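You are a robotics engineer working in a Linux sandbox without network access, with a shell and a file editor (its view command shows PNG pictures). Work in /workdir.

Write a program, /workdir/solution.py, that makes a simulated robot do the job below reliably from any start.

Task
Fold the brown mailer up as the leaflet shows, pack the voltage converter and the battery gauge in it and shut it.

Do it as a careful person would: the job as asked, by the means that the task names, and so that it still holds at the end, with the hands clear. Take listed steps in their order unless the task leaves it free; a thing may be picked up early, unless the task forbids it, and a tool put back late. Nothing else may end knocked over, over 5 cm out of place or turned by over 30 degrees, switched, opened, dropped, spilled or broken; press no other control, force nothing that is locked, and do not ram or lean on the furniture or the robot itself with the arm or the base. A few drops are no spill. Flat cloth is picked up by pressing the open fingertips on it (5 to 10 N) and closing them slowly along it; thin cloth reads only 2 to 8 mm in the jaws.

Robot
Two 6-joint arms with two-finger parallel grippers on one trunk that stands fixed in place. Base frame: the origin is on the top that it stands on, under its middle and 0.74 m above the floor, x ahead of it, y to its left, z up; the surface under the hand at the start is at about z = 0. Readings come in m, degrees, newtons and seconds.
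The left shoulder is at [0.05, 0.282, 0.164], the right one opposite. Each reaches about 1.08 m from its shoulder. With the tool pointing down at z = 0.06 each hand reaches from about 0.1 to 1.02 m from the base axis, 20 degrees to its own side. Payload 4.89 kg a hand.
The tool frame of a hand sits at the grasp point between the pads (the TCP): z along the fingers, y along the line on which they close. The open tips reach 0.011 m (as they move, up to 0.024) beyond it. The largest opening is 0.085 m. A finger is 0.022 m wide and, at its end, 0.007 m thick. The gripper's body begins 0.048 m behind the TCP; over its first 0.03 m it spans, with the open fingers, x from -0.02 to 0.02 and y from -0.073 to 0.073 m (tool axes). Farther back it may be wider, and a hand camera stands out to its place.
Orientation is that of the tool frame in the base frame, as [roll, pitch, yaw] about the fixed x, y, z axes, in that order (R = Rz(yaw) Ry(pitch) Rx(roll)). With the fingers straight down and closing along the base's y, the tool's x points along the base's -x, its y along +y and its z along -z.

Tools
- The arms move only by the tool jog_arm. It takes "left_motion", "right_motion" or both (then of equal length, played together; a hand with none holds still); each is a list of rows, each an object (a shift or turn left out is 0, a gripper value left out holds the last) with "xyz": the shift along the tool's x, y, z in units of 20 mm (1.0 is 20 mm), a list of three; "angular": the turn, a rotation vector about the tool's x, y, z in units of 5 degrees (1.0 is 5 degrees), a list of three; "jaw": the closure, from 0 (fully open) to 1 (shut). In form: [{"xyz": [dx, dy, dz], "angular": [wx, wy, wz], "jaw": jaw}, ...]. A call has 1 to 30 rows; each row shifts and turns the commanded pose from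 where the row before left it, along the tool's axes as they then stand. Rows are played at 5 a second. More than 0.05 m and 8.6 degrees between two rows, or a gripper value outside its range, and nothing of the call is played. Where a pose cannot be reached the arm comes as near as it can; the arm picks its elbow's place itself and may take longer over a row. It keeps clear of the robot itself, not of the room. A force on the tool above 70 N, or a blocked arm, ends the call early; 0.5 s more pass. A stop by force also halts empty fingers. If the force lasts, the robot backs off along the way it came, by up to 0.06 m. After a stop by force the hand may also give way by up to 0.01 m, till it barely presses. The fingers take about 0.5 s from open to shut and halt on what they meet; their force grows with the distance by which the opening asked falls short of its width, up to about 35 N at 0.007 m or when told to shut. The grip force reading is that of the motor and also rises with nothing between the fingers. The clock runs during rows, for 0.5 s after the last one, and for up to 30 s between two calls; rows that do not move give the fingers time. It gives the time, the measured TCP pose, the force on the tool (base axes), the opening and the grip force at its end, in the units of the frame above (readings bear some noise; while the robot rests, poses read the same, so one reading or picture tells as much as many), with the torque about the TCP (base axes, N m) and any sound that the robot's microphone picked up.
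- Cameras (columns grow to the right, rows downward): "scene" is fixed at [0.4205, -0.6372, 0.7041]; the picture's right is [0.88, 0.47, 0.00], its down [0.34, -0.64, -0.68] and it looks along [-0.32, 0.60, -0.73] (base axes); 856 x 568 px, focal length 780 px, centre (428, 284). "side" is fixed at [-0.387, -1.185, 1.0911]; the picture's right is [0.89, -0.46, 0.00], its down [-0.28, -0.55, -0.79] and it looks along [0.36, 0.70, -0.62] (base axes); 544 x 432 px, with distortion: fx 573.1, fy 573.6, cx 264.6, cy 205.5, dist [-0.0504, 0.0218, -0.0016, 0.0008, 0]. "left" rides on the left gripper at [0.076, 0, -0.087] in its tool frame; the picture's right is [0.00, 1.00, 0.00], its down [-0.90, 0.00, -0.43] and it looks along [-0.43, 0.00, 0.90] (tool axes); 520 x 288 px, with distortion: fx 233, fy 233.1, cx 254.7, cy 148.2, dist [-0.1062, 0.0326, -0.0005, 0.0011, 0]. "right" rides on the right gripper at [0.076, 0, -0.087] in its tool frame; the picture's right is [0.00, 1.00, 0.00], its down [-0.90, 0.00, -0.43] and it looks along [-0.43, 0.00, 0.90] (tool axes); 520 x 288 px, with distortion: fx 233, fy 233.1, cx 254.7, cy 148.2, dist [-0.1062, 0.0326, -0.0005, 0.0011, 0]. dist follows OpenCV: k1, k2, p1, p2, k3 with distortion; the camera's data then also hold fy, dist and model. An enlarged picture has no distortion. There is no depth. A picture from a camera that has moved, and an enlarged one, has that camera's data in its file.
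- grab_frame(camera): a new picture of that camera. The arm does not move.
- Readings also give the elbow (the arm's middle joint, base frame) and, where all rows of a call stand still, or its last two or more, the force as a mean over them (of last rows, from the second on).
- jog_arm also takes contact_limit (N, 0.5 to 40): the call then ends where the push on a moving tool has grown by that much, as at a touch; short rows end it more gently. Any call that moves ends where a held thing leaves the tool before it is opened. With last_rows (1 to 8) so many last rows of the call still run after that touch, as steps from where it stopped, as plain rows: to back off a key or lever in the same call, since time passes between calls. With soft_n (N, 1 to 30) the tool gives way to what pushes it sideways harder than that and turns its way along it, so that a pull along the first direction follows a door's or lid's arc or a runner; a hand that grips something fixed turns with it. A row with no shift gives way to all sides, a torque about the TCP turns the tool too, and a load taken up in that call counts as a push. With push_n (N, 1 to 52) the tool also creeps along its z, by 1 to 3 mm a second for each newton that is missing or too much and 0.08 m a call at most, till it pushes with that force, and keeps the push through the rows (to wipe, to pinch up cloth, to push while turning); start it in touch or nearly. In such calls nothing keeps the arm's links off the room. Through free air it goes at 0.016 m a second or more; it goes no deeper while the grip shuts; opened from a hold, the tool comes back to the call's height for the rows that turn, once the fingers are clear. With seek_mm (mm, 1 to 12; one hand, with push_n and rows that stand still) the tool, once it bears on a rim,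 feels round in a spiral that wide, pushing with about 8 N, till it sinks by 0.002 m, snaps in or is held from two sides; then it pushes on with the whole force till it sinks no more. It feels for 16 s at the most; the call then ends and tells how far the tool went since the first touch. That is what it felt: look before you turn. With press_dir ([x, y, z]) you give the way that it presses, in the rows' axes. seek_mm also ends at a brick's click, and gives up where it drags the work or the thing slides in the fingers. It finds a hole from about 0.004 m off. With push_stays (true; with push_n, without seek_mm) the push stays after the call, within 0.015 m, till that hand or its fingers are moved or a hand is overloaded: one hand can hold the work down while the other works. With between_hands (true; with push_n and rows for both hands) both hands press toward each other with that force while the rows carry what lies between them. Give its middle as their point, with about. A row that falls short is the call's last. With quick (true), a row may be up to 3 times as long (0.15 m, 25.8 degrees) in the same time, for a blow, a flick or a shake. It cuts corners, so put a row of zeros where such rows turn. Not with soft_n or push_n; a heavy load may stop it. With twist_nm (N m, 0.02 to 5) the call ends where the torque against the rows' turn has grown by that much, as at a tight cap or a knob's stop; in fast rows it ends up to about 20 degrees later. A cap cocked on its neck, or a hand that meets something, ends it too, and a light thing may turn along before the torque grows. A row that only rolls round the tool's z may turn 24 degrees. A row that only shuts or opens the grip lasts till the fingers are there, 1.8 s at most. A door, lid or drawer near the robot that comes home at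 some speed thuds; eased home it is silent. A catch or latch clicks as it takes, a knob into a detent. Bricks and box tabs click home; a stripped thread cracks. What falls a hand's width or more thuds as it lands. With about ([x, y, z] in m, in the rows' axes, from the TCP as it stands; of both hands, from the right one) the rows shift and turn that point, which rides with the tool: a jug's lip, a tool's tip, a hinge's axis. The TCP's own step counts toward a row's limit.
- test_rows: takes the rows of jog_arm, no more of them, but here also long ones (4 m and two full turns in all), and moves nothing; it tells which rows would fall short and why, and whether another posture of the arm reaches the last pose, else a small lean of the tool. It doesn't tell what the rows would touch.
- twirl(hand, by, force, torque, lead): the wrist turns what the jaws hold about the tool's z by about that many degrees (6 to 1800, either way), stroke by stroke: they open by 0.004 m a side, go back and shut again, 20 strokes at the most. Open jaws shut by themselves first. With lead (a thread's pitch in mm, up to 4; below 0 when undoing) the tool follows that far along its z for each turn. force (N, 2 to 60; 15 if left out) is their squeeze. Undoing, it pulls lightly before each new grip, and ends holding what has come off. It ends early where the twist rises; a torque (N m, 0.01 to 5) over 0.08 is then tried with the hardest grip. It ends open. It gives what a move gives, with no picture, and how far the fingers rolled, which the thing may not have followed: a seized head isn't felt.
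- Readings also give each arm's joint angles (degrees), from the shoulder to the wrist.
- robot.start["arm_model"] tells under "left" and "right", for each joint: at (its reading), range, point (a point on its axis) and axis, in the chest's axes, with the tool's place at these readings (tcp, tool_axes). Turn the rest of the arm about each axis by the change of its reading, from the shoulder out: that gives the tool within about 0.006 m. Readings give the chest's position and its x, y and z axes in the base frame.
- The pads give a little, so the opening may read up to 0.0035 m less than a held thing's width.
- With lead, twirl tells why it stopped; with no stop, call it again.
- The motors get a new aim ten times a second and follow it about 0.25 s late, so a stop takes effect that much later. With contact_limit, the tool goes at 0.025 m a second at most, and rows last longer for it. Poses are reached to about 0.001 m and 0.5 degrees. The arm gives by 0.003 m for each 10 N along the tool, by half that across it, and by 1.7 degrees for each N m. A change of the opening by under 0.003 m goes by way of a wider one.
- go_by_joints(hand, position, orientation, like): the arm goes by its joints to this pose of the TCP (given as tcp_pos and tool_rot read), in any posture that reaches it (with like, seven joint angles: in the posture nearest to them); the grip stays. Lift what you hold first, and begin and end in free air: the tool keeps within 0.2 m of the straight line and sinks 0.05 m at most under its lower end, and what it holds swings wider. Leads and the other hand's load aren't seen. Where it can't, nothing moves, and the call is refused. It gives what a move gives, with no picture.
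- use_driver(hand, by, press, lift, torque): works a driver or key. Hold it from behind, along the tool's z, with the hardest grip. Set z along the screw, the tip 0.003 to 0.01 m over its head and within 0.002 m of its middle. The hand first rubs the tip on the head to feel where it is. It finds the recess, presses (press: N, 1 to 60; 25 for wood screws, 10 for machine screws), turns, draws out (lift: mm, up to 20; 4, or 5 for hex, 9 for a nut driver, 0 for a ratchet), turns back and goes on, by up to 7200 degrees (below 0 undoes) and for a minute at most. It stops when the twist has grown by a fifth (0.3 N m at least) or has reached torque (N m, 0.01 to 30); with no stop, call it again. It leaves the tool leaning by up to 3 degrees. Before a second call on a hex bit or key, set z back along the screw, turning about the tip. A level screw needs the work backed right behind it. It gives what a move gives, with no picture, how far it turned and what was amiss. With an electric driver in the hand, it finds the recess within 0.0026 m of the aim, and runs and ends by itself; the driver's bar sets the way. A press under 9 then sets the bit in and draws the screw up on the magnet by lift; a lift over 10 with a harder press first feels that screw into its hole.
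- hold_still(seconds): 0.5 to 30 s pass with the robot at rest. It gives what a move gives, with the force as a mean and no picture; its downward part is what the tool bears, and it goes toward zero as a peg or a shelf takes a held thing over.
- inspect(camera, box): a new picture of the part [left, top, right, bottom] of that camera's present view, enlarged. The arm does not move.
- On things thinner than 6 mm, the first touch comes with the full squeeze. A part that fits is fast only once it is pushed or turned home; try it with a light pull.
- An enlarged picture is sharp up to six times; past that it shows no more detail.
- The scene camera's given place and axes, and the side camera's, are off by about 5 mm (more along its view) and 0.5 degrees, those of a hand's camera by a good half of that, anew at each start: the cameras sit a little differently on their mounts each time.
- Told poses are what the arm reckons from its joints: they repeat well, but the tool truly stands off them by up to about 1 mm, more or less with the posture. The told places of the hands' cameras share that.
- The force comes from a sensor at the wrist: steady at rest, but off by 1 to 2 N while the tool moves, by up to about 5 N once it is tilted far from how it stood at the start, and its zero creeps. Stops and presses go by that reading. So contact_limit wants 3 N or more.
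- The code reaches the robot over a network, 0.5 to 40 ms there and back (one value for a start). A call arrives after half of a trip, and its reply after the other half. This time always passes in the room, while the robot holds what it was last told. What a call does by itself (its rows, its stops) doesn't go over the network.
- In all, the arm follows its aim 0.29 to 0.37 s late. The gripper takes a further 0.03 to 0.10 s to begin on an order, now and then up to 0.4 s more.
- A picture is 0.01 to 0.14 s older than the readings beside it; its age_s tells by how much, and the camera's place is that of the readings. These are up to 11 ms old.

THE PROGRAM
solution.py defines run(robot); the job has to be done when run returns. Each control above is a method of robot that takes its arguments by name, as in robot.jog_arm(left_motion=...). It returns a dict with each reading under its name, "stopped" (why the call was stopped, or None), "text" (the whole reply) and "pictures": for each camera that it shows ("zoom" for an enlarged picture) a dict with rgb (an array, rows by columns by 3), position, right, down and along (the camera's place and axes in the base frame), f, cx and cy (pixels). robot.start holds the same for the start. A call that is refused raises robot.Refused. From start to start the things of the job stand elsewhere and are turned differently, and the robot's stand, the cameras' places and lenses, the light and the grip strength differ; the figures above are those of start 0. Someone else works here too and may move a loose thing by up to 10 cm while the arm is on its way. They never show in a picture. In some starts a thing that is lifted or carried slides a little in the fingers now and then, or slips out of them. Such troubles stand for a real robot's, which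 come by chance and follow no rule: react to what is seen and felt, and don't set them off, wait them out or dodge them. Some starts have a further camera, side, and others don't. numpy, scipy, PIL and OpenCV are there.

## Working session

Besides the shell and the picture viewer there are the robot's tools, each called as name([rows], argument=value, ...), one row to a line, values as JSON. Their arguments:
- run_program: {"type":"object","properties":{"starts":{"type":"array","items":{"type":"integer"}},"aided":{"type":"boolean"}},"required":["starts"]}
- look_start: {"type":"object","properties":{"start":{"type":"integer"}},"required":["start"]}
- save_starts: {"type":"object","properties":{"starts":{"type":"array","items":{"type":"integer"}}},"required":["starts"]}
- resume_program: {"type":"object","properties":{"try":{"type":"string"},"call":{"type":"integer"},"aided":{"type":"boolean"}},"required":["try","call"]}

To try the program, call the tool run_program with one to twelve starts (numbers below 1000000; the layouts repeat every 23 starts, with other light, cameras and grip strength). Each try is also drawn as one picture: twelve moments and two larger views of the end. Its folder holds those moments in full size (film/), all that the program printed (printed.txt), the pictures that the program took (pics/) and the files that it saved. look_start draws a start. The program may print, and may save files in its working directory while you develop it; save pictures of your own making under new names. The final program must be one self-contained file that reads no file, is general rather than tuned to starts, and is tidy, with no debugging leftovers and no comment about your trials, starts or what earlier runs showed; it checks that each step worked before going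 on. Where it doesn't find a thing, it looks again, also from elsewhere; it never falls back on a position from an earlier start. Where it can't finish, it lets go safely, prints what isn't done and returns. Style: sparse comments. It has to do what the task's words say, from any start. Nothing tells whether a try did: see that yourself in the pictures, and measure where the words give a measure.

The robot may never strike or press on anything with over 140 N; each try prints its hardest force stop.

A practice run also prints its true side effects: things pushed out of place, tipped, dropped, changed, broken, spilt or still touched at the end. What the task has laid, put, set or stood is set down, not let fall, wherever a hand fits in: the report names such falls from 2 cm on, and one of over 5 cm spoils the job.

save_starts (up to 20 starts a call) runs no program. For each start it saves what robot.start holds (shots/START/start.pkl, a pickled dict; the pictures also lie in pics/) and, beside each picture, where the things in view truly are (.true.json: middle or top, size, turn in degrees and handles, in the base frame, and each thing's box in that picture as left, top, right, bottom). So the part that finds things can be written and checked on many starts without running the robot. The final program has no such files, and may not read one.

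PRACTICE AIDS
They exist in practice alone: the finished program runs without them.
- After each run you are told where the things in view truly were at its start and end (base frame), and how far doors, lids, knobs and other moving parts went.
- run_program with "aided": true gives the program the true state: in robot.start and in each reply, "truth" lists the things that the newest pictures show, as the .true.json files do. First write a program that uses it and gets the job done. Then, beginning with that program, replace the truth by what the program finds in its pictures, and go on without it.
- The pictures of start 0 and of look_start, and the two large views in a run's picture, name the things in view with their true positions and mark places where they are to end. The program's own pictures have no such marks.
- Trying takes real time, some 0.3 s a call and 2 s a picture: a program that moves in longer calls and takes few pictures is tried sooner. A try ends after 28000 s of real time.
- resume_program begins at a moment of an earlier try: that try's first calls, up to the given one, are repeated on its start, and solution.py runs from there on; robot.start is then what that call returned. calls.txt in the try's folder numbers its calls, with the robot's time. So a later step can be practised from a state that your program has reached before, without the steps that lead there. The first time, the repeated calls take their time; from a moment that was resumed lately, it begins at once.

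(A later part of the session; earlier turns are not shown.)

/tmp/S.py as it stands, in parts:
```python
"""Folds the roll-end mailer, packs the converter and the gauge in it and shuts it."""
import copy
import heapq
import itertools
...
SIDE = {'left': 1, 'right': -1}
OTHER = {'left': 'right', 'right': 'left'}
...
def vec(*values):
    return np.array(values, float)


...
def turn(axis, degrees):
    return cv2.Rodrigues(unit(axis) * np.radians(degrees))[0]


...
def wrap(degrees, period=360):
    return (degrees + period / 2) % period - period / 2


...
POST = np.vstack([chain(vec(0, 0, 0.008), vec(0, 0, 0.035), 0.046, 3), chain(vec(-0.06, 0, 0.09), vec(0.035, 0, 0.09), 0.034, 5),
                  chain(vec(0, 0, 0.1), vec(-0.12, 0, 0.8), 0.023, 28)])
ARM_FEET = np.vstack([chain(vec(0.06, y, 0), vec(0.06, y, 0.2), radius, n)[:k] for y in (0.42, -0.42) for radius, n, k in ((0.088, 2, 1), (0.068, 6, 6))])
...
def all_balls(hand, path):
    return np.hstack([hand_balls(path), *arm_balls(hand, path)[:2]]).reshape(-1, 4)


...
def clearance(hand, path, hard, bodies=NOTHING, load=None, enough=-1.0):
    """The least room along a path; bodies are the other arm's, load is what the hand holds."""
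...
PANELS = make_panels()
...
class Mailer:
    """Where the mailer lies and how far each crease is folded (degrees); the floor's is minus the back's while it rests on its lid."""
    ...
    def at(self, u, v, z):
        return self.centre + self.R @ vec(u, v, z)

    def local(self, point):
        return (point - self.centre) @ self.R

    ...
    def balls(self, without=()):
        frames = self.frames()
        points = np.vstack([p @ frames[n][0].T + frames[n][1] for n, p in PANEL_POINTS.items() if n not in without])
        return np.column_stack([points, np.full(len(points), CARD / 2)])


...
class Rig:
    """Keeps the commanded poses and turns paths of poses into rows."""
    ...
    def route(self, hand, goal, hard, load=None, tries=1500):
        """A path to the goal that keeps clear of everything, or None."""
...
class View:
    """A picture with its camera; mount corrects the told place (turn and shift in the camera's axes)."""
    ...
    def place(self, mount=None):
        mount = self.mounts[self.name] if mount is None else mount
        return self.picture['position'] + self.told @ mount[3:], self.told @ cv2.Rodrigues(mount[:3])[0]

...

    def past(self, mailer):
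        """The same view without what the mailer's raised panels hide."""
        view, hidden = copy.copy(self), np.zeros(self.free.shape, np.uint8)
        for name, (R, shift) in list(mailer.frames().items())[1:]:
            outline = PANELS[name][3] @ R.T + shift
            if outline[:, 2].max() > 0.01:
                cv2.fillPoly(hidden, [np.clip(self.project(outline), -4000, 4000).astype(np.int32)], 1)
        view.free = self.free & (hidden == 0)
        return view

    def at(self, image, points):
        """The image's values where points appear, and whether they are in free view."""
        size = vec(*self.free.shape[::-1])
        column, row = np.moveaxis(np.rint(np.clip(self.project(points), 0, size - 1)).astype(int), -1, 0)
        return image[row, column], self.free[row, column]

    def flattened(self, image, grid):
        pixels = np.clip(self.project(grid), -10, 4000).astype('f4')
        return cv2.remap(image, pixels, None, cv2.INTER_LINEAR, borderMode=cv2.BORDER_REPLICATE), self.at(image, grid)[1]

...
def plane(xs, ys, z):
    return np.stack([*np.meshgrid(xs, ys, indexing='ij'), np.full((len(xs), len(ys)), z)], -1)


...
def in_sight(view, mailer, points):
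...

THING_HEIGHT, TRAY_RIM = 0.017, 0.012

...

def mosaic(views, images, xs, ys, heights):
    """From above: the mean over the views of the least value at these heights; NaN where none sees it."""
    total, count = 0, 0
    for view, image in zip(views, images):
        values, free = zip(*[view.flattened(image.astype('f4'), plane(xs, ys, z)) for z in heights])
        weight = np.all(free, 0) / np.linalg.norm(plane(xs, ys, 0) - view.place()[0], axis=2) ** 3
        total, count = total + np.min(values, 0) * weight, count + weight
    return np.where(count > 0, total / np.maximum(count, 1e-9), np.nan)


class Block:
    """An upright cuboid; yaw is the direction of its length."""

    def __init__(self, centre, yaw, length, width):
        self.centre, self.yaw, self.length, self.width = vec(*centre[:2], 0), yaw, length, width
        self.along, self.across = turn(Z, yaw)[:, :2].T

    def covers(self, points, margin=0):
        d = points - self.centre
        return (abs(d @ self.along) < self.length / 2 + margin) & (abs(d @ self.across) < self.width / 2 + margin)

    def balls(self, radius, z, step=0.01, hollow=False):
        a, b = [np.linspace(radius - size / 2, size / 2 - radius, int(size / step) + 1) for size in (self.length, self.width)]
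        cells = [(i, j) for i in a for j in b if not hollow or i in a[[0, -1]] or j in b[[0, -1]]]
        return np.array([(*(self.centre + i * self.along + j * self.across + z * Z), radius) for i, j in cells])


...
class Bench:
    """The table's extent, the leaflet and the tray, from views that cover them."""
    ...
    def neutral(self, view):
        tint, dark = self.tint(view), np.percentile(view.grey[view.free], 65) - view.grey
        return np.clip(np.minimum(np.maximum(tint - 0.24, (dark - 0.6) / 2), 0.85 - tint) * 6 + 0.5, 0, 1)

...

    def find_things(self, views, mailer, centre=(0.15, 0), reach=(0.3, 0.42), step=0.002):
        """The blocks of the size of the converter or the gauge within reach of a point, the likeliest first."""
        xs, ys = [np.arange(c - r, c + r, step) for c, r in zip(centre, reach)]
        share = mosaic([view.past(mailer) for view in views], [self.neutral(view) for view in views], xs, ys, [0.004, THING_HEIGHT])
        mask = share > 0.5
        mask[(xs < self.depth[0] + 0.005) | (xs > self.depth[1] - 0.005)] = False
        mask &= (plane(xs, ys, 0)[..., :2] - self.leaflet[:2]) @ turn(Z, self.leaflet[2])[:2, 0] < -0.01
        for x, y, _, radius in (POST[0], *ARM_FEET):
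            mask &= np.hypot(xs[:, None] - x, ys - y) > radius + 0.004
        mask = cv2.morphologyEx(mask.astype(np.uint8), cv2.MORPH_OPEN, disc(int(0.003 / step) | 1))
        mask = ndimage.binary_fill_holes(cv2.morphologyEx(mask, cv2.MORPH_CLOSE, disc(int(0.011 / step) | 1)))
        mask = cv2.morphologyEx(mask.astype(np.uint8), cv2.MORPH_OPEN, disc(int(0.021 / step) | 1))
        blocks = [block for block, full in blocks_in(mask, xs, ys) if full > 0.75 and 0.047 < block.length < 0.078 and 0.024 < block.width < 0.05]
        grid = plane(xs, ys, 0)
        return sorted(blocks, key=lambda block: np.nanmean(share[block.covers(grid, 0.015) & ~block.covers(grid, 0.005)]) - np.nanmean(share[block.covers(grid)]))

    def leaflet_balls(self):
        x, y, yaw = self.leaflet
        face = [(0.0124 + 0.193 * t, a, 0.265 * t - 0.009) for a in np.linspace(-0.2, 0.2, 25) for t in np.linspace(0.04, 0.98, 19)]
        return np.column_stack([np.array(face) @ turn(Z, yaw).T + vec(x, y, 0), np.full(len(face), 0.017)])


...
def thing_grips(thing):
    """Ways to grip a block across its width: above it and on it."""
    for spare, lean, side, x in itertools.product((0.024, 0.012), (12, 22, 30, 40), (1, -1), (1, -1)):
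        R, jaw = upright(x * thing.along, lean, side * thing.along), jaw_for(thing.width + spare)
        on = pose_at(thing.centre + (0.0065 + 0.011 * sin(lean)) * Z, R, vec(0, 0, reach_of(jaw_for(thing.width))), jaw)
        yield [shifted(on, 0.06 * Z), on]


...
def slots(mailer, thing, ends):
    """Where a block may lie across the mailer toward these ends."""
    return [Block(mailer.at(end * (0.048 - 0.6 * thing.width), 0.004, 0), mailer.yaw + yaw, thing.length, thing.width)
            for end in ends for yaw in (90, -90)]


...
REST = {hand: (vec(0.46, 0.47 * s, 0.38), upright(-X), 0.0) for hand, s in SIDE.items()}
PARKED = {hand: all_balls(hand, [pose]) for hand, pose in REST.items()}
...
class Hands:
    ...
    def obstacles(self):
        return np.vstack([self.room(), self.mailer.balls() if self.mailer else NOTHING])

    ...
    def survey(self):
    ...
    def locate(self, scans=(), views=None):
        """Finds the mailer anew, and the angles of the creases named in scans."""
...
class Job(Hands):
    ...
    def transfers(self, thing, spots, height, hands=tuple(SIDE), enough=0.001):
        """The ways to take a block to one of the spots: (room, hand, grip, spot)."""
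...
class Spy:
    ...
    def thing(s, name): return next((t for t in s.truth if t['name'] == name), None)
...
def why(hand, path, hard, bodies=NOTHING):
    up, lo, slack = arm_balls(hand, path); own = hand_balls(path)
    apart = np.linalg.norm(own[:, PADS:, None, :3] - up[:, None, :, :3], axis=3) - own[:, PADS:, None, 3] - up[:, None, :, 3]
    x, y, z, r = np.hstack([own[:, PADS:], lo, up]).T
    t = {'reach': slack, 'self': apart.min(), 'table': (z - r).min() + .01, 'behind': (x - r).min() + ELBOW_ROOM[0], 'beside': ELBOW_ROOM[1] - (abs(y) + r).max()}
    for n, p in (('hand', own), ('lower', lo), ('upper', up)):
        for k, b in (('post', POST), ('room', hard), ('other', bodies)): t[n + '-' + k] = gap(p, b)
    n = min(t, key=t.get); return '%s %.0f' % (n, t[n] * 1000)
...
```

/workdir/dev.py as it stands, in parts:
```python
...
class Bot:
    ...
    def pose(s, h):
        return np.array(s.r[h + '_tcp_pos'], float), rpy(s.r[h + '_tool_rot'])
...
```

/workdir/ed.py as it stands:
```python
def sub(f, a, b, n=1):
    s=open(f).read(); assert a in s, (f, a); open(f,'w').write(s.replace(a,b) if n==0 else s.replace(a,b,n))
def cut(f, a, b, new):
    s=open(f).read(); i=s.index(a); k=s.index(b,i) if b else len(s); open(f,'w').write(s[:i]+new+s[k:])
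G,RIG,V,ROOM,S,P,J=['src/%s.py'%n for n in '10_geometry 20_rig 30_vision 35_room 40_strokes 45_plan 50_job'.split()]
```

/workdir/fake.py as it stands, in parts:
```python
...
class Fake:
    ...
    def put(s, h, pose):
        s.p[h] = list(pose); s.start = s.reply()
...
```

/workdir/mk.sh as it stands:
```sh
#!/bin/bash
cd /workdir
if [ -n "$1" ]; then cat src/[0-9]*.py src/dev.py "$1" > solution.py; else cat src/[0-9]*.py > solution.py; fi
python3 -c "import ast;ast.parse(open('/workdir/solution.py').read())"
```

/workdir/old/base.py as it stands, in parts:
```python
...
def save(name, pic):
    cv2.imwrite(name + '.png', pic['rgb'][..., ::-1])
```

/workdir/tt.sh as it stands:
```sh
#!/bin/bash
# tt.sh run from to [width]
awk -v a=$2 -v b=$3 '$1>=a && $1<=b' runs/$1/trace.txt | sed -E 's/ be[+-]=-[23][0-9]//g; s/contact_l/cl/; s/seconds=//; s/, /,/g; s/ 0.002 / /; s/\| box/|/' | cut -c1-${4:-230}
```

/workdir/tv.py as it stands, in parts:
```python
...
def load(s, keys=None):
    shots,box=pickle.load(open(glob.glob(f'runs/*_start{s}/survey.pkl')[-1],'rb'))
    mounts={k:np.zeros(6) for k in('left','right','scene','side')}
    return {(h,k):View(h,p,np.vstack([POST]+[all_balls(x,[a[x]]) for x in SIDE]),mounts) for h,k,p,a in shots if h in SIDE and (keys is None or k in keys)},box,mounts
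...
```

```bash
cd /workdir; cat > t2.py <<'EOF'
import sys; sys.path.insert(0,'/tmp')
from S import *
import collections
D=pickle.load(open('runs/050_start0/probe.pkl','rb'))
hn=['hand']*20+['cam']*2+['wr']*6
names=hn+['sh']*3+['sh2']*3+['upper']*9+['upper']*4+['fore']*11+['w']*5+['w']*4
G=collections.defaultdict(list)
for h,A,pb,text in D:
    m=re.search(r'row (\d+): the arm would meet the other arm; short by ([\d.]+) m and ([\d.]+)',text)
    if not m or int(m[1])<=6: continue
    B=all_balls(OTHER[h],[(*A[:2],0)]); pose=pb[int(m[1])-2]
    a=all_balls(h,[(*pose[:2],0)]); M=cdist(a[:,:3],B[:,:3])-a[:,3:]-B[:,3]; i,j=np.unravel_index(M.argmin(),M.shape)
    G[tuple(sorted((names[i],names[j])))].append(round(M[i,j]*1000))
for k in sorted(G): print(k,sorted(G[k])[::-1][:12])
L=pickle.load(open('layouts.pkl','rb'))
for k,v in L.items():
    out=[]
    T=[Block(v[t][:2],v[t][3],*s) for t,s in (('voltage converter',(.068,.04)),('battery gauge',(.058,.032)))]
    for t in T:
        hard=np.vstack([o.balls(.009,.011) for o in T if o is not t])
        out.append(' '.join('%s%.0f'%(h[0],1000*max(clearance(h,g,hard,PARKED[OTHER[h]]) for g in thing_grips(t))) for h in SIDE))
    print(k,*out,sep=', ',end=' | ')
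EOF
python3 t2.py; grep -h -A12 '"battery gauge"' shots/0/pics/*scene.true.json | head -30 | tr -d ' \n'
```

```text
('cam', 'cam') [-3]
('cam', 'fore') [3, 1, -1]
('cam', 'hand') [-8]
('cam', 'sh2') [10, 3, -7]
('cam', 'upper') [21, 18, 15, 15, 14, 14, 12, 10, 10, 8, 5, -2]
('cam', 'w') [7, -6, -7]
('cam', 'wr') [-4, -7, -11]
('fore', 'hand') [16, 13, 8, 7, 6, 3]
('fore', 'w') [13, 10, 4, 4, 3, 3]
('fore', 'wr') [12, 6]
('hand', 'hand') [-14, -15]
('hand', 'sh2') [30, 29, 24, 24, 23, 21, 21, 21, 20, 19, 19, 18]
('hand', 'upper') [35, 29, 27, 13]
('hand', 'w') [10, 6, -1]
('hand', 'wr') [5, 5, 3, 2, 2, 2, -1, -2, -3, -8]
('upper', 'w') [14, 6, -2]
('upper', 'wr') [40, 25, 24, 20, -2]
('w', 'w') [9, 6, 5, 5, 3, -2, -2, -6, -7]
('w', 'wr') [12, 7, 5, 4, 2, 2, 2, 2, 0, -2, -2, -3]
('wr', 'wr') [6, 5, 4, 4, 3, 2, 1, -3]
0, l-23 r25, l25 r25 | 1, l25 r20, l25 r25 | 2, l22 r16, l23 r21 | 3, l25 r25, l16 r0 | 4, l25 r25, l25 r-14 | 5, l25 r25, l25 r25 | 6, l19 r20, l25 r25 | 7, l25 r-5, l-3 r-7 | 8, l25 r7, l25 r25 | 9, l25 r-22, l25 r-16 | 10, l25 r2, l25 r25 | 11, l25 r16, l25 r25 | 12, l25 r25, l14 r18 | 13, l25 r-12, l25 r25 | 14, l25 r5, l25 r25 | 15, l15 r25, l25 r23 | 16, l-4 r25, l25 r25 | 17, l25 r-8, l25 r25 | 18, l25 r25, l-25 r25 | 19, l23 r-8, l25 r25 | 20, l25 r25, l20 r25 | 21, l25 r24, l25 r16 | 22, l25 r-37, l25 r25 | {"time_s":0.0,"things":[{"name":"brownmailer","centre":[0.148,0.132,0.002],"size":[0.176,0.103,0.003],"yaw":-64.0,"tilt":0,"foot_top_z":[0.0,0.003],"box":[481,166,564,254]},{"name":"voltageconverter","centre":[0.207,-0.283,0.012],"size":[0.068,0.04,0.016],"yaw":102.0,"tilt":0,"foot_top_z":[0.004,0.021],"box":[379,425,436,494]},{"name":"brownmailerinside","top":[0.151,0.133,0.003],"size":[0.132,0.076],"yaw":-64.0},{"name":"batterygauge","centre":[0.107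,-0.103,0.009],"size":[0.058,0.032,0.017],"yaw":23.0,"tilt":0,"foot_top_z":[0.0,0.017],"box":[385,292,435,322]},{"name":"mailerleaflet","centre":[0.51,0.003,0.133],"size":[0.42,0.193,0.265],"yaw":-88.0,"tilt":0,"foot_top_z":[0.0,0.265],"box":[636,179,856,568]},{"name":"brownmailertuckflap","centre":[0.36,0.235,0.002],"handles":[[0.377,0.243,0.002]],"moves":"turns","axis":[0.44,-0.9,0.0],"pivot":[0.337,0.224,0.002],"now":-0.0,"shut_open":[90.0,0.0],"box":[667,177,723,250]},{"name":"brownmailerlid","centre":[0.292,0.202,0.002],"moves":"turns","axis":[0.44,-0.9,0.0],"pivot":[0.247,0.18,0.002],"now":-0.0,"shut_open":[90.0,0.0],"box":[596,173,687,252]},{"name":"brownmailerrightlidwing","centre":[0.335,0.113,0.002],"handles":[[0.353,0.099,0.002]],"moves":"turns","axis":[-0.9,-0.44,0.0],"pivot":[0.324,0.132,0.002],"now":0.0,"shut_open":[90.0,0.0],"box":[610,248,681,279]},{"name":"brownmailerleftlidwing","centre":[0.249,0.29,0.002],"handles":[[0.249,0.313,0.002]],"moves":"turns","axis":[0.9,0.44,0.0],"pivot":[0.257,0.27,0.002],"now":0.0,"shut_open":[90.0,0.0],"box":[598,152,662,175]},{"name":"brownmailerbackwall","centre":[0.221,0.167,0.002],"moves":"turns","axis":[0.44,-0.9,0.0],"pivot":[0.194,0.154,0.002],"now":-0.0,"shut_open":[90.0,0.0],"box":[554,169,610,254]},{"name":"brownmailerrightbackear","centre":[0.266,0.07,0.002],"handles":[[0.27,0.053,0.002]],"moves":"turns","axis":[-0.9,-0.44,0.0],"pivot":[0.258,0.091,0.002],"now":0.0,"shut_open":[90.0,0.0],"box":[565,251,608,280]},{"name":"brownmailerleftbackear","centre":[0.172,0.263,0.002],"handles":[[0.162,0.277,0.002]],"moves":"turns","axis":[0.9,0.44,0.0],"pivot":[0.184,0.244,0.002],"now":0.0,"shut_open":[90.0,0.0],"box":[554,149,594,170]},{"name":"brownmailerrightinnerwall","centre":[0.228,-0.033,0.002],"handles":[[0.237,-0.052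,0.002]],"moves":"turns","axis":[-0.9,-0.44,0.0],"pivot":[0.215,-0.007,0.002],"now":-0.0,"shut_open":[90.0,0.0],"box":[485,289,566,329]}]}
```

```bash
cd /workdir; ./lg.sh 049_start0 280 150 310; ./tt.sh 049_start0 294 303 200; sed -n '297,300p' runs/049_start0/calls.txt | cut -c1-200; ./tt.sh 049_start6 44 50 220; ls runs/049_start0/film | head -20
```

```text
[286] seen err 0.5 -2.2 -0.3 moved 1 -2 -0 agree 0.37 | true front=89 | est front=94  ; [286] P r0 r7 5
[288] thing ([0.9, -4.6], -1, 72, 45) close ([-0.3, 0.2], 0, 71, 45) ; [298] P l0 r6 1
[299] stop: row 28 (left hand): F passed its limit at 79
packing: the left hand was stopped on its way: stopped in row 28 (left hand): F passed its limit at 79 N (the readings are from after the stop); the c
[309] seen err -2.0 -1.7 -0.6 moved 18 -97 20 agree 0.31 | true front=89 back=91 w-=7 | est w-=0 ; [309] slide
294 911 j R=14 cl=6  | r [21.7,-8.7,42.7] o40.0 F[1.3,-0.7,-0.1] | 0.322 -0.12 111.0 0 back=83 be+=89 be-=89 i+=100 o-=90 o+=90 t-=82 front=89 i-=97 t+=79 fe+=89 fe-=89
295 914 j R=14 cl=4 STOP | r [21.8,-8.5,29.2] o40.0 F[0.8,-0.3,1.3] | 0.322 -0.12 0.001 111.0 0 back=83 be+=89 be-=89 i+=100 o-=90 o+=90 t-=82 front=89 i-=97 t+=79 fe+=89 fe-=89
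296 916 j R=2  | r [19.9,-7.8,29.2] o49.3 F[1.2,-0.8,0.5] | 0.322 -0.118 111.0 0 back=83 be+=89 be-=89 i+=100 o-=90 o+=90 t-=82 front=89 i-=97 t+=79 fe+=89 fe-=89
297 918 j R=5  | r [20.3,-8.3,109.9] o49.3 F[1.1,-0.7,-0.2] | 0.322 -0.118 111.0 0 back=83 be+=89 be-=89 i+=100 o-=90 o+=90 t-=82 front=89 i-=97 t+=79 fe+=89 fe-=89
298 922 j R=20  | 0.322 -0.118 111.0 0 back=83 be+=89 be-=89 i+=100 o-=90 o+=90 t-=82 front=89 i-=97 t+=79 fe+=89 fe-=89
299 929 j L=30 STOP | l [-37.3,-203.5,225.6] o84.0 F[0.9,-0.1,-2.2] | 0.223 -0.146 0.005 88.0 4 lid=6 w-=9 back=83 be+=89 be-=89 i+=100 o-=90 o+=90 t-=82 front=89 i-=97 t+=79 fe+=90 fe-=89
300 935 j L=26  | 0.227 -0.144 0.005 90.0 4 lid=6 w-=5 back=83 be+=89 be-=89 i+=100 o-=90 o+=90 t-=82 front=89 i-=97 t+=79 fe+=90 fe-=89
301 936 j L=1  | 0.227 -0.144 0.005 90.0 4 lid=6 w-=5 back=83 be+=89 be-=89 i+=100 o-=90 o+=90 t-=82 front=89 i-=97 t+=79 fe+=90 fe-=89
302 942 j L=23  | l [55.2,-106.1,287.3] o83.2 F[0.1,-0.7,0.3] | 0.227 -0.143 0.005 90.0 4 lid=4 w-=5 back=91 be+=90 be-=89 i+=100 o-=90 o+=90 t-=82 front=89 i-=97 t+=79 fe+=90 fe-=89
303 942 j L=1  | l [55.1,-109.1,286.0] o83.2 F[0.3,-0.3,0.6] | 0.227 -0.143 0.005 90.0 4 lid=4 w-=5 back=91 be+=90 be-=89 i+=100 o-=90 o+=90 t-=82 front=89 i-=97 t+=79 fe+=90 fe-=89
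297 917.5 s jog_arm
298 922.2 s jog_arm
299 929.2 s jog_arm
300 935.3 s jog_arm
44 112 j R=8 cl=4.0 STOP | r [28.2,18.3,28.9] o0.0 F[0.9,-1.0,3.6] | 0.159 0.144 -99.0 0 
45 114 j R=6 push_n=32 push_stay=True  | r [27.9,18.3,27.4] o0.0 F[7.8,-4.5,33.6] | 0.159 0.144 -99.0 0 
46 127 j L=30  | r [27.7,18.4,27.4] o0.0 F[7.8,-2.5,30.0] | 0.159 0.144 -99.0 0 
47 134 j L=30  | l [58.4,-168.1,51.9] o0.0 F[-0.5,0.4,0.6] | r [28.5,18.5,27.4] o0.0 F[7.0,-2.0,32.7] | 0.159 0.145 -99.0 0 
48 136 j L=7  | l [32.1,-129.7,31.4] o0.0 F[-0.4,0.3,0.5] | r [28.4,18.6,27.4] o0.0 F[7.9,-2.1,32.0] | 0.159 0.145 -99.0 0 
49 138 j L=8 cl=4.0 STOP | l [31.7,-129.8,23.7] o0.0 F[0.5,0.2,1.2] | r [28.5,18.5,28.3] o0.0 F[1.1,-0.3,3.2] | 0.159 0.145 -99.0 0 
50 140 j L=3  | l [31.7,-129.9,24.8] o0.0 F[-0.1,0.4,0.3] | r [28.6,18.5,28.4] o0.0 F[0.8,-0.6,3.6] | 0.159 0.145 -99.0 0 
00_0s.png
01_48s.png
02_78s.png
03_164s.png
04_208s.png
05_300s.png
06_387s.png
07_550s.png
08_683s.png
09_942s.png
10_1109s.png
11_1288s.png
```

```bash
cd /workdir; ./lg.sh 049_start0 0 150 279; grep -n "^\[29[0-9]\]\|^   \[29[0-9]\]" runs/049_start0/log.txt | cut -c1-200; python3 -c "
from PIL import Image
a=[Image.open('runs/049_start0/film/'+n) for n in ('08_683s.png','09_942s.png')]
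print(a[0].size); w,h=a[0].size; s=560/w
o=Image.new('RGB',(1120,int(h*s)))
for i,x in enumerate(a): o.paste(x.resize((560,int(h*s))),(560*i,0))
o.save('v.png')"; ls runs/049_start0 | head -8
```

```text
[24] survey err 0.8 -0.6 -0.0 agree 0.24 leaf [0.414 0.004 2. ] [-0.05 0.626] things [[0.208, -0.288], [0.11, -0.102]]
[26] thing ([3.4, 1.2], 0, 61, 30) close ([3.0, 1.7], 1, 63, 32) ; [39] P l0 r7 28,0,10 ; [76] slide ; [90] P l-1 r16 0,48 ; [116] slide
[132] seen err 1.2 -0.5 0.3 moved 2 -0 0 agree 0.25 | true | est back=15 ; [132] P r1 r12 9,24 ; [158] slide ; [174] P r-1 r17 4,0,0,0,6
[191] seen err -0.2 -2.2 -0.4 moved -1 -1 0 agree 0.20 | true back=81 | est back=89 ; [223] slide
[238] seen err 0.8 -2.4 -0.3 moved 0 -2 -0 agree 0.28 | true | est  ; [238] P l1 r12 0,3,0,0,0
[256] seen err 1.0 -2.1 -0.3 moved 1 -0 -0 agree 0.38 | true be+=91 | est front=94 fe+=94
45:[298] t=922 packing
46:[298] t=922   plan left 0 room 6 [1] cpu 0
47:   [299] stop: row 28 (left hand): the force on the tool passed its limit at 79
48:   [299] ['stops so far: 1, the hardest at 79 N']
(640, 400)
calls.txt
d01_survey.pkl
d02_thing.pkl
d03_confirm.pkl
d04_locate.pkl
d05_confirm.pkl
d06_locate.pkl
d07_confirm.pkl
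```

View /workdir/v.png

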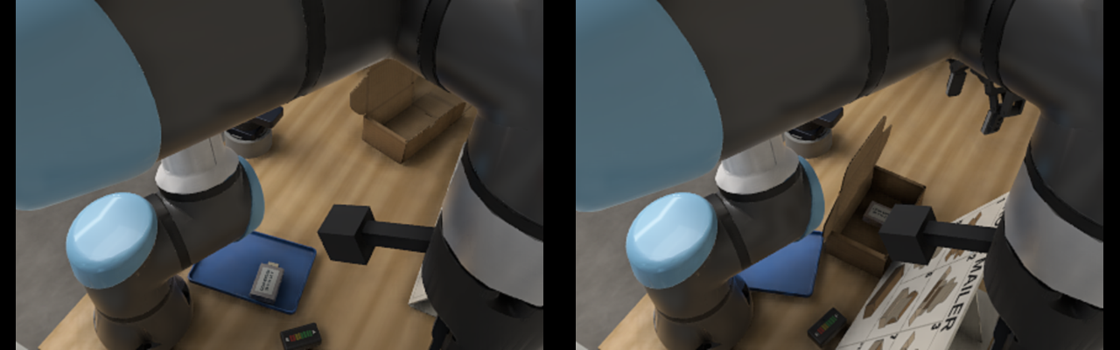

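```bash
cd /workdir; cat > t2.py <<'EOF'
exec(open('/tmp/S.py').read())
from fake import Fake
import glob
d=pickle.load(open('runs/049_start0/d01_survey.pkl','rb'))
b=Bench.__new__(Bench); b.__dict__.update(d['bench']); b.tray=Block(*d['tray'])
f=Fake(0); j=Job(f)
for h in SIDE: f.put(h,REST[h])
j.rig=Rig(f); j.bench=b; j.fixed=np.vstack([b.leaflet_balls(),b.tray.balls(.006,.006,hollow=True)])
F={k:90 for k in PANELS if not isinstance(k,str) and k[0]!='wing'}; F.update(front=89,back=83)
j.mailer=Mailer(.322,-.118,111,F); j.open_ends=[]; j.packed=[0.021]
print(sorted(glob.glob('runs/049_start0/*thing*'))); print([ (t['name'],t['centre'],t['yaw']) for t in pickle.load(open(sorted(glob.glob('runs/049_start0/*stock*')+glob.glob('runs/049_start0/*thing*'))[1],'rb')).get('true',[])])
for yaw in (0,45,90,135,180,225,270,315):
    t=Block((.30,-.34),yaw,.061,.03); j.things=[t]
    way=max(j.transfers(t,slots(j.mailer,t,[-1]),.08),key=lambda w:w[0],default=None)
    if not way: continue
    p=j.rig.route(way[1],way[2][0],j.obstacles())
    print(yaw,way[1],round(way[0],4),len(p))
    if way[1]=='left':
        for q in p[::3]: print('   ',q[0].round(3),q[1][:,2].round(2),q[1][:,0].round(2),why('left',[q],j.obstacles()))
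        break
EOF
python3 t2.py; python3 - <<'EOF'
import json,glob
for n in sorted(glob.glob('/workdir/runs/049_start0/pics/*.json'))[:1]: print(n)
EOF
grep -c . runs/049_start0/calls.txt; ./tt.sh 049_start0 30 37 120
```

```text
['runs/049_start0/d02_thing.pkl', 'runs/049_start0/d23_thing.pkl', 'runs/049_start0/d27_thing.pkl']
[('voltage converter', [0.207, -0.283, 0.012], 102.0), ('battery gauge', [0.297, -0.343, 0.009], 45.0)]
0 left 0.0064 36
    [0.46 0.47 0.38] [ 0.  0. -1.] [-1.  0.  0.] table 29
    [0.488 0.412 0.357] [-0.02  0.   -1.  ] [-0.95  0.32  0.02] table 29
    [0.509 0.347 0.334] [-0.04  0.   -1.  ] [-0.8   0.61  0.03] table 29
    [0.522 0.275 0.312] [-0.06  0.   -1.  ] [-0.56  0.83  0.04] table 29
    [0.527 0.195 0.289] [-0.09  0.   -1.  ] [-0.27  0.96  0.02] hand-room 29
    [0.523 0.109 0.266] [-0.11  0.   -0.99] [ 0.05  1.   -0.01] hand-room 22
    [0.507 0.017 0.243] [-0.13  0.   -0.99] [ 0.37  0.93 -0.05] hand-room 26
    [ 0.476 -0.081  0.221] [-0.15  0.   -0.99] [ 0.64  0.76 -0.1 ] table 29
    [ 0.428 -0.181  0.198] [-0.17  0.   -0.99] [ 0.84  0.52 -0.15] table 29
    [ 0.386 -0.246  0.183] [-0.19  0.   -0.98] [ 0.93  0.32 -0.18] table 29
    [ 0.347 -0.294  0.171] [-0.2   0.   -0.98] [ 0.97  0.16 -0.19] table 29
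    [ 0.305 -0.34   0.16 ] [-0.21  0.   -0.98] [ 0.98  0.   -0.21] table 29
/workdir/runs/049_start0/pics/000_left.json
432
30 80 j L=3  | l [193.5,-132.1,90.8] o31.9 F[-0.4,-0.0,-1.0] | 0.148 0.132 -64.0 0 
31 86 j L=24  | l [489.3,-68.0,69.5] o31.9 F[-0.4,-0.0,-0.2] | 0.148 0.132 -64.0 0 
32 87 j L=1  | l [489.1,-64.8,71.4] o31.9 F[-0.3,-0.1,-0.7] | 0.148 0.132 -64.0 0 
33 89 j L=6 cl=6  | l [490.4,-66.9,42.5] o31.9 F[0.0,-0.4,-0.7] | 0.148 0.132 -64.0 0 
34 91 j L=14 cl=4 STOP | l [490.2,-66.5,31.0] o31.9 F[0.0,0.0,0.5] | 0.148 0.132 -64.0 0 
35 93 j L=2  | l [490.2,-66.4,30.9] o40.9 F[-0.1,-0.5,-0.4] | 0.148 0.132 -64.0 0 
36 94 j L=2  | l [489.9,-66.5,71.3] o40.9 F[-0.2,-0.0,-0.9] | 0.148 0.132 -64.0 0 
37 100 j L=30  | 0.148 0.132 -64.0 0 
```

```bash
cd /workdir; cat > t2.py <<'EOF'
exec(open('/tmp/S.py').read())
import json
from PIL import Image
out=[]
for st,cam in ((0,'side'),(0,'left')):
    c=json.load(open('start0/pics/000_%s.json'%cam)); im=cv2.imread('start0/pics/000_%s.png'%cam); S=3
    im=cv2.resize(im,None,fx=S,fy=S,interpolation=cv2.INTER_CUBIC)
    A=np.column_stack([c[k] for k in ('right','down','along')]); K=np.array([[c['f'],0,c['cx']],[0,c.get('fy',c['f']),c['cy']],[0,0,1.]])
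    def P(p): return (cv2.projectPoints(((np.array(p)-c['position'])@A).reshape(-1,3),np.zeros(3),np.zeros(3),K,np.array(c['dist']))[0].reshape(-1,2)+.5)*S
    R=turn(Z,2)
    for run,col in ((.193,(0,0,255)),(.134,(0,255,0)),(.0965,(255,0,0))):
        q=np.array([(0,-.21,0),(run,-.21,.265),(run,.21,.265),(0,.21,0)])@R.T+vec(.4135,0,0)
        cv2.polylines(im,[P(q).astype(np.int32)],True,col,1)
    if cam=='side':
        m=P([(.51,0,.13)])[0].astype(int); im=im[max(0,m[1]-300):m[1]+300,max(0,m[0]-350):m[0]+350]
    else: im=cv2.resize(im,(700,388))
    out.append(cv2.copyMakeBorder(im,0,600-im.shape[0],0,700-im.shape[1],0))
cv2.imwrite('v.png',np.hstack(out))
EOF
python3 t2.py
```

```text
(no output)
```

View /workdir/v.png

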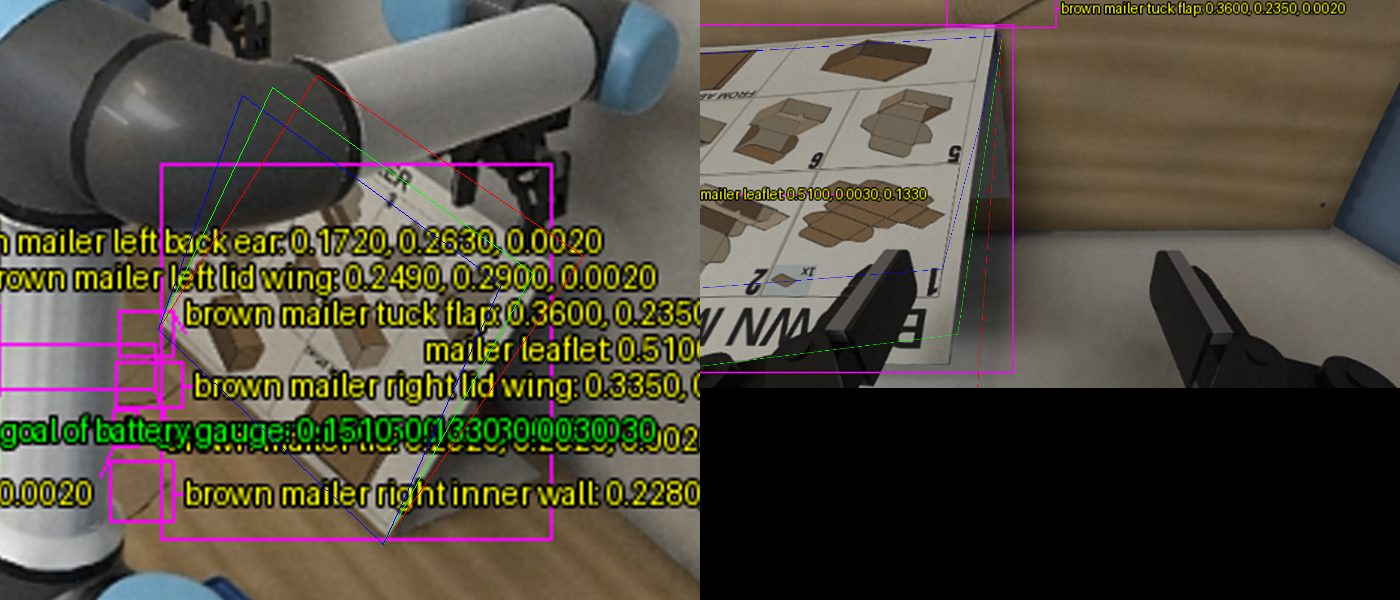

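```bash
cd /workdir; python3 - <<'EOF'
from ed import *
sub(ROOM,"(0.0124 + 0.193 * t, a, 0.265 * t - 0.009)","(0.013 + 0.141 * t, a, 0.265 * t - 0.007)")
EOF
cat > tv.py <<'EOF'
"""helpers to load vision dumps"""
import glob, os, sys
exec(open('/tmp/S.py').read())
def load(p):
    d=pickle.load(open(p,'rb')); mounts=d['mounts']; views=[]
    for name,pic,aims in d['views']:
        pic=dict(pic); pic['rgb']=cv2.imdecode(pic['rgb'],1)
        views.append(View(name,pic,np.vstack([POST,ARM_FEET,*[all_balls(h,[a]) for h,a in aims.items()]]),mounts))
    M=lambda t: t and Mailer(*t)
    return d,views,M(d['prior']),M(d['truth'])
def bench_of(p):
    d=pickle.load(open(os.path.dirname(p)+'/d01_survey.pkl','rb'))
    b=Bench.__new__(Bench); b.__dict__.update(d['bench']); b.tray=Block(*d['tray']); return b
EOF
./mk.sh e0.py; cp solution.py /tmp/S.py; cat > t2.py <<'EOF'
from tv import *
tiles=[]
for p in sorted(glob.glob('runs/049*/*thing.pkl')):
    d,views,prior,truth=load(p); b=bench_of(p); t=Block(*d['thing']); v=views[0]
    near=b.find_things(views,prior,t.centre,(.06,.06),.001)
    xs,ys=[np.arange(c-.06,c+.06,.001)[:120] for c in t.centre[:2]]
    im,free=v.flattened(v.rgb,plane(xs,ys,.017)); im=im[...,::-1].copy(); im[~free]=im[~free]//2+np.array([0,0,90],np.uint8)
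    share=mosaic([v.past(prior)],[b.neutral(v)],xs,ys,[.004,.017]); s=cv2.cvtColor((np.nan_to_num(share,nan=.3)*255).astype('u1'),cv2.COLOR_GRAY2BGR)
    cv2.putText(s,p[14:-10].replace('start','')+('' if near else ' X'),(2,10),0,.35,(0,255,0)); tiles.append(np.vstack([im,s]))
tiles=[t for i,t in enumerate(tiles)][:22]; tiles+=[tiles[0]*0]*(22-len(tiles))
cv2.imwrite('v.png',np.vstack([np.hstack(tiles[:11]),np.hstack(tiles[11:])]))
EOF
python3 t2.py
```

```text
(no output)
```

View /workdir/v.png

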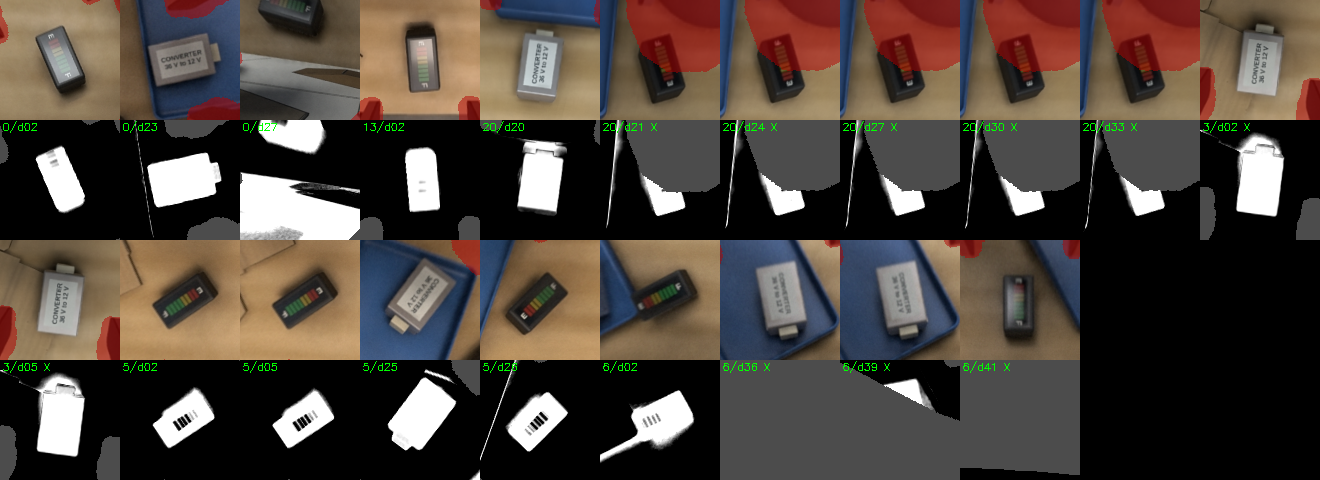

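```bash
cd /workdir; python3 - <<'EOF'
from ed import *
cut(V,"    def past(self, mailer):","    def at(self, image, points):","")
sub(G,"import copy\n","")
cut(ROOM,"def mosaic(","class Block:",'''def mosaic(views, images, xs, ys, heights, mailer=None):
    """From above: the mean over the views of the least value at these heights; NaN where none sees it."""
    total, count, top = 0, 0, plane(xs, ys, heights[-1])
    for view, image in zip(views, images):
        values, free = zip(*[view.flattened(image.astype('f4'), plane(xs, ys, z)) for z in heights])
        weight = np.all(free, 0) / np.linalg.norm(top - view.place()[0], axis=2) ** 3
        if mailer:
            weight[weight > 0] *= in_sight(view, mailer, top[weight > 0])
        total, count = total + np.min(values, 0) * weight, count + weight
    return np.where(count > 0, total / np.maximum(count, 1e-9), np.nan)


''')
cut(ROOM,"    def find_things(","    def leaflet_balls",'''    def thing_votes(self, views, mailer, xs, ys):
        """From above: 0.5 where something neutral lies, -0.5 where not, 0 where that cannot be told."""
        votes = np.nan_to_num(mosaic(views, [self.neutral(view) for view in views], xs, ys, [0.004, THING_HEIGHT], mailer) - 0.5)
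        barred = (plane(xs, ys, 0)[..., :2] - self.leaflet[:2]) @ turn(Z, self.leaflet[2])[:2, 0] > -0.01
        barred[(xs < self.depth[0] + 0.005) | (xs > self.depth[1] - 0.005)] = True
        for x, y, _, radius in (POST[0], *ARM_FEET):
            barred |= np.hypot(xs[:, None] - x, ys - y) < radius + 0.004
        return np.where(barred, 0, votes).astype('f4')

    def find_things(self, views, mailer, sizes, centre=(0.15, 0), reach=(0.3, 0.42), step=0.002):
        """For each size the likeliest block within reach of a point, with how well it stands out (up to 1)."""
        xs, ys = [np.arange(c - r, c + r, step) for c, r in zip(centre, reach)]
        votes, yaws = self.thing_votes(views, mailer, xs, ys), np.arange(0, 180, 3)
        cells, maps = plane(*[step * np.arange(-int(0.05 / step), int(0.05 / step) + 1)] * 2, 0), {}
        for size in sizes:
            scores = []
            for yaw in yaws:
                beyond = (abs(cells @ turn(Z, yaw)[:, :2]) - vec(*size) / 2).max(2)
                inside = np.clip(0.5 - beyond / step, 0, 1)
                ring = np.clip(0.5 - (beyond - 0.009) / step, 0, 1) - inside
                scores.append(cv2.filter2D(votes, -1, inside / inside.sum() - ring / ring.sum(), borderType=cv2.BORDER_CONSTANT))
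            maps[size] = np.max(scores, 0), yaws[np.argmax(scores, 0)]
        choices = []
        for order in itertools.permutations(sizes):
            found, taken = [], np.zeros(votes.shape, bool)
            for size in order:
                i, j = np.unravel_index(np.where(taken, -1, maps[size][0]).argmax(), votes.shape)
                found.append((maps[size][0][i, j], Block((xs[i], ys[j]), maps[size][1][i, j], *size)))
                taken |= found[-1][1].covers(plane(xs, ys, 0), 0.014)
            choices.append(found)
        return max(choices, key=lambda found: sum(score for score, _ in found))

''')
sub(ROOM,"THING_HEIGHT, TRAY_RIM = 0.017, 0.012","CONVERTER, GAUGE = (0.064, 0.04), (0.058, 0.032)\nTHING_HEIGHT, TRAY_RIM = 0.017, 0.012")
EOF
./mk.sh e0.py; cp solution.py /tmp/S.py; cat > t2.py <<'EOF'
from tv import *
L=pickle.load(open('layouts.pkl','rb'))
def err(b,T): 
    t=min(T,key=lambda t:np.linalg.norm(b.centre[:2]-t[0])); d=(b.centre[:2]-t[0])@turn(Z,t[1])[:2,:2]*1000
    return '%s%s(%.0f %.0f %.0f)'%('cg'[b.width<.035],t[2],*d,wrap(b.yaw-t[1],180))
for p in sorted(glob.glob('runs/049*/*thing.pkl')):
    d,views,prior,truth=load(p); b=bench_of(p); t=Block(*d['thing']); T=[(t['centre'][:2],t['yaw'],t['name'].split()[1][0]) for t in d['true']]
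    if not T: continue
    size=CONVERTER if t.length>.065 else GAUGE
    (s,k),=b.find_things(views,prior,[size],t.centre,(.07,.07),.001); print(p[14:-10],'%.2f'%s,err(k,T),end=' | ')
print()
for p in sorted(glob.glob('runs/04[4-9]*/*survey.pkl')):
    d,views,prior,truth=load(p); b=bench_of(p); n=int(p.split('start')[1].split('/')[0]); T=[(L[n][k][:2],L[n][k][3],k.split()[1][0]) for k in ('voltage converter','battery gauge')]
    t0=time.time(); F=b.find_things(views,prior,[CONVERTER,GAUGE]); print(p[5:-15],*['%.2f %s'%(s,err(k,T)) for s,k in F],end=' | ')
print(time.time()-t0)
tiles=[]
for p in ['runs/049_start5/d28_locate.pkl']+[sorted(glob.glob('runs/049_start%d/*locate.pkl'%n))[-1] for n in (0,6,20)]:
    if not os.path.exists(p): p=sorted(glob.glob('runs/049_start5/*locate.pkl'))[-7]
    d,views,prior,truth=load(p); b=bench_of(p); xs,ys=[np.arange(c-.12,c+.12,.001)[:240] for c in truth.centre[:2]]
    F=b.find_things(views,truth,[CONVERTER,GAUGE],truth.centre,(.1,.1)); print(p,[(round(float(s),2),(truth.local(k.centre)[:2]*1000).round()) for s,k in F])
    tiles.append(np.vstack([views[0].flattened(views[0].rgb,plane(xs,ys,.017))[0][...,::-1],cv2.cvtColor(((b.thing_votes(views,truth,xs,ys)+.5)*255).astype('u1'),cv2.COLOR_GRAY2BGR)]))
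cv2.imwrite('v.png',np.hstack(tiles))
EOF
python3 t2.py
```

```text
0/d02 0.89 gg(4 1 1) | 0/d23 0.81 cc(-3 1 0) | 0/d27 0.66 gg(5 -6 4) | 13/d02 0.89 gg(-3 1 1) | 20/d20 0.84 cc(3 -0 -1) | 20/d21 0.50 gg(-2 3 5) | 20/d24 0.50 gg(-2 4 5) | 20/d27 0.50 gg(-2 4 5) | 20/d30 0.49 gg(-2 5 8) | 20/d33 0.49 gg(-2 4 8) | 3/d02 0.77 cc(-4 -0 2) | 3/d05 0.78 cc(-4 -0 2) | 5/d02 0.82 gg(-2 -1 2) | 5/d05 0.82 gg(-3 -0 2) | 5/d25 0.83 cc(-7 -1 1) | 5/d26 0.80 gg(-1 1 0) | 6/d02 0.72 gg(2 -1 -4) | 6/d36 0.68 cc(-5 -2 -2) | 6/d39 0.67 cc(-4 -2 -2) | 6/d41 0.70 gg(8 1 3) | 
044_start0 0.72 cc(-7 0 0) 0.75 gg(3 -0 1) | 044_start20 0.80 cc(-1 -0 2) 0.74 gg(2 1 -1) | 044_start5 0.76 cc(-4 3 1) 0.77 gg(2 -1 -1) | 045_start1 0.79 cc(-3 0 -1) 0.73 gg(-0 4 -2) | 045_start20 0.80 cc(-1 -0 -1) 0.74 gg(2 1 -1) | 045_start5 0.76 cc(-4 3 1) 0.78 gg(2 -1 -1) | 046_start0 0.73 cc(-7 0 0) 0.74 gg(3 -0 1) | 046_start1 0.80 cc(-3 0 -1) 0.73 gg(-0 4 -2) | 046_start20 0.80 cc(-1 -0 2) 0.74 gg(1 2 -1) | 046_start5 0.75 cc(-4 3 1) 0.78 gg(2 -1 -1) | 049_start0 0.72 cc(-7 0 0) 0.74 gg(3 -0 1) | Traceback (most recent call last):
  File "/workdir/t2.py", line 14, in <module>
    t0=time.time(); F=b.find_things(views,prior,[CONVERTER,GAUGE]); print(p[5:-15],*['%.2f %s'%(s,err(k,T)) for s,k in F],end=' | ')
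                      ~~~~~~~~~~~~~^^^^^^^^^^^^^^^^^^^^^^^^^^^^^^^
  File "<string>", line 760, in find_things
  File "<string>", line 750, in thing_votes
  File "<string>", line 720, in neutral
    return _quantile_unchecked(
        a, q, axis, out, overwrite_input, method, keepdims, weights)
    return _ureduce(a,
                    func=_quantile_ureduce_func,
    ...<5 lines>...
                    overwrite_input=overwrite_input,
                    method=method)
    r = func(a, **kwargs)
    result = _quantile(arr,
                       quantiles=q,
    ...<2 lines>...
                       out=out,
                       weights=wgt)
    slices_having_nans = np.isnan(arr[-1, ...])
                                  ~~~^^^^^^^^^
IndexError: index -1 is out of bounds for axis 0 with size 0
```

View /workdir/v.png

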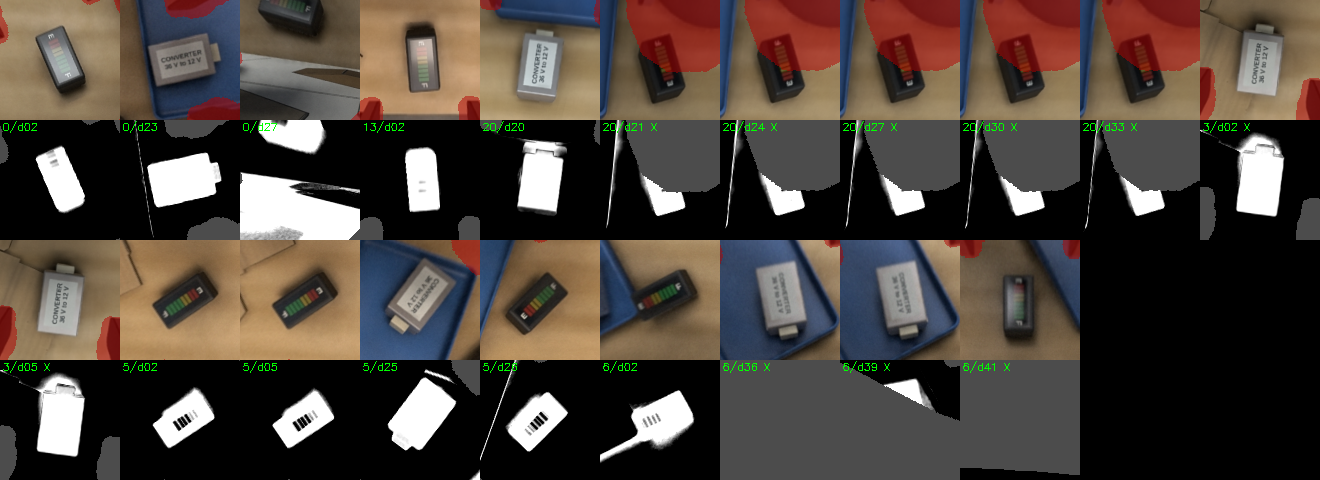

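```bash
cd /workdir; cat > t.py <<'EOF'
from tv import *
for p in sorted(glob.glob('runs/049*/*survey.pkl')):
    d,views,prior,truth=load(p); print(p,[round(v.free.mean(),2) for v in views])
    for v,(n,pic,aims) in zip(views,d['views']):
        if v.free.mean()<.4:
            balls=np.vstack([POST,ARM_FEET,*[all_balls(h,[a]) for h,a in aims.items()]]); ray=balls[:,:3]-v.place()[0]; loc=ray@v.told
            for b,l in zip(balls,loc):
                if View(n,v.picture,[b],v.mounts).free.mean()<.6: print('  ',b.round(3),l.round(3))
EOF
python3 t.py
```

```text
runs/049_start0/d01_survey.pkl [np.float64(0.74), np.float64(0.75), np.float64(0.56), np.float64(0.74), np.float64(0.75), np.float64(0.57), np.float64(0.67), np.float64(0.71)]
runs/049_start13/d01_survey.pkl [np.float64(0.0), np.float64(0.74), np.float64(0.55), np.float64(0.75), np.float64(0.76), np.float64(0.58), np.float64(0.68), np.float64(0.67)]
   [ 0.41  -0.47   0.495  0.014] [-0.671  0.207  0.018]
runs/049_start20/d01_survey.pkl [np.float64(0.75), np.float64(0.76), np.float64(0.57), np.float64(0.74), np.float64(0.75), np.float64(0.58), np.float64(0.78), np.float64(0.69)]
runs/049_start3/d01_survey.pkl [np.float64(0.74), np.float64(0.75), np.float64(0.56), np.float64(0.73), np.float64(0.74), np.float64(0.56), np.float64(0.79), np.float64(0.78)]
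runs/049_start5/d01_survey.pkl [np.float64(0.74), np.float64(0.75), np.float64(0.57), np.float64(0.75), np.float64(0.76), np.float64(0.58), np.float64(0.69), np.float64(0.53)]
runs/049_start6/d01_survey.pkl [np.float64(0.75), np.float64(0.76), np.float64(0.57), np.float64(0.74), np.float64(0.75), np.float64(0.57), np.float64(0.69), np.float64(0.71)]
```

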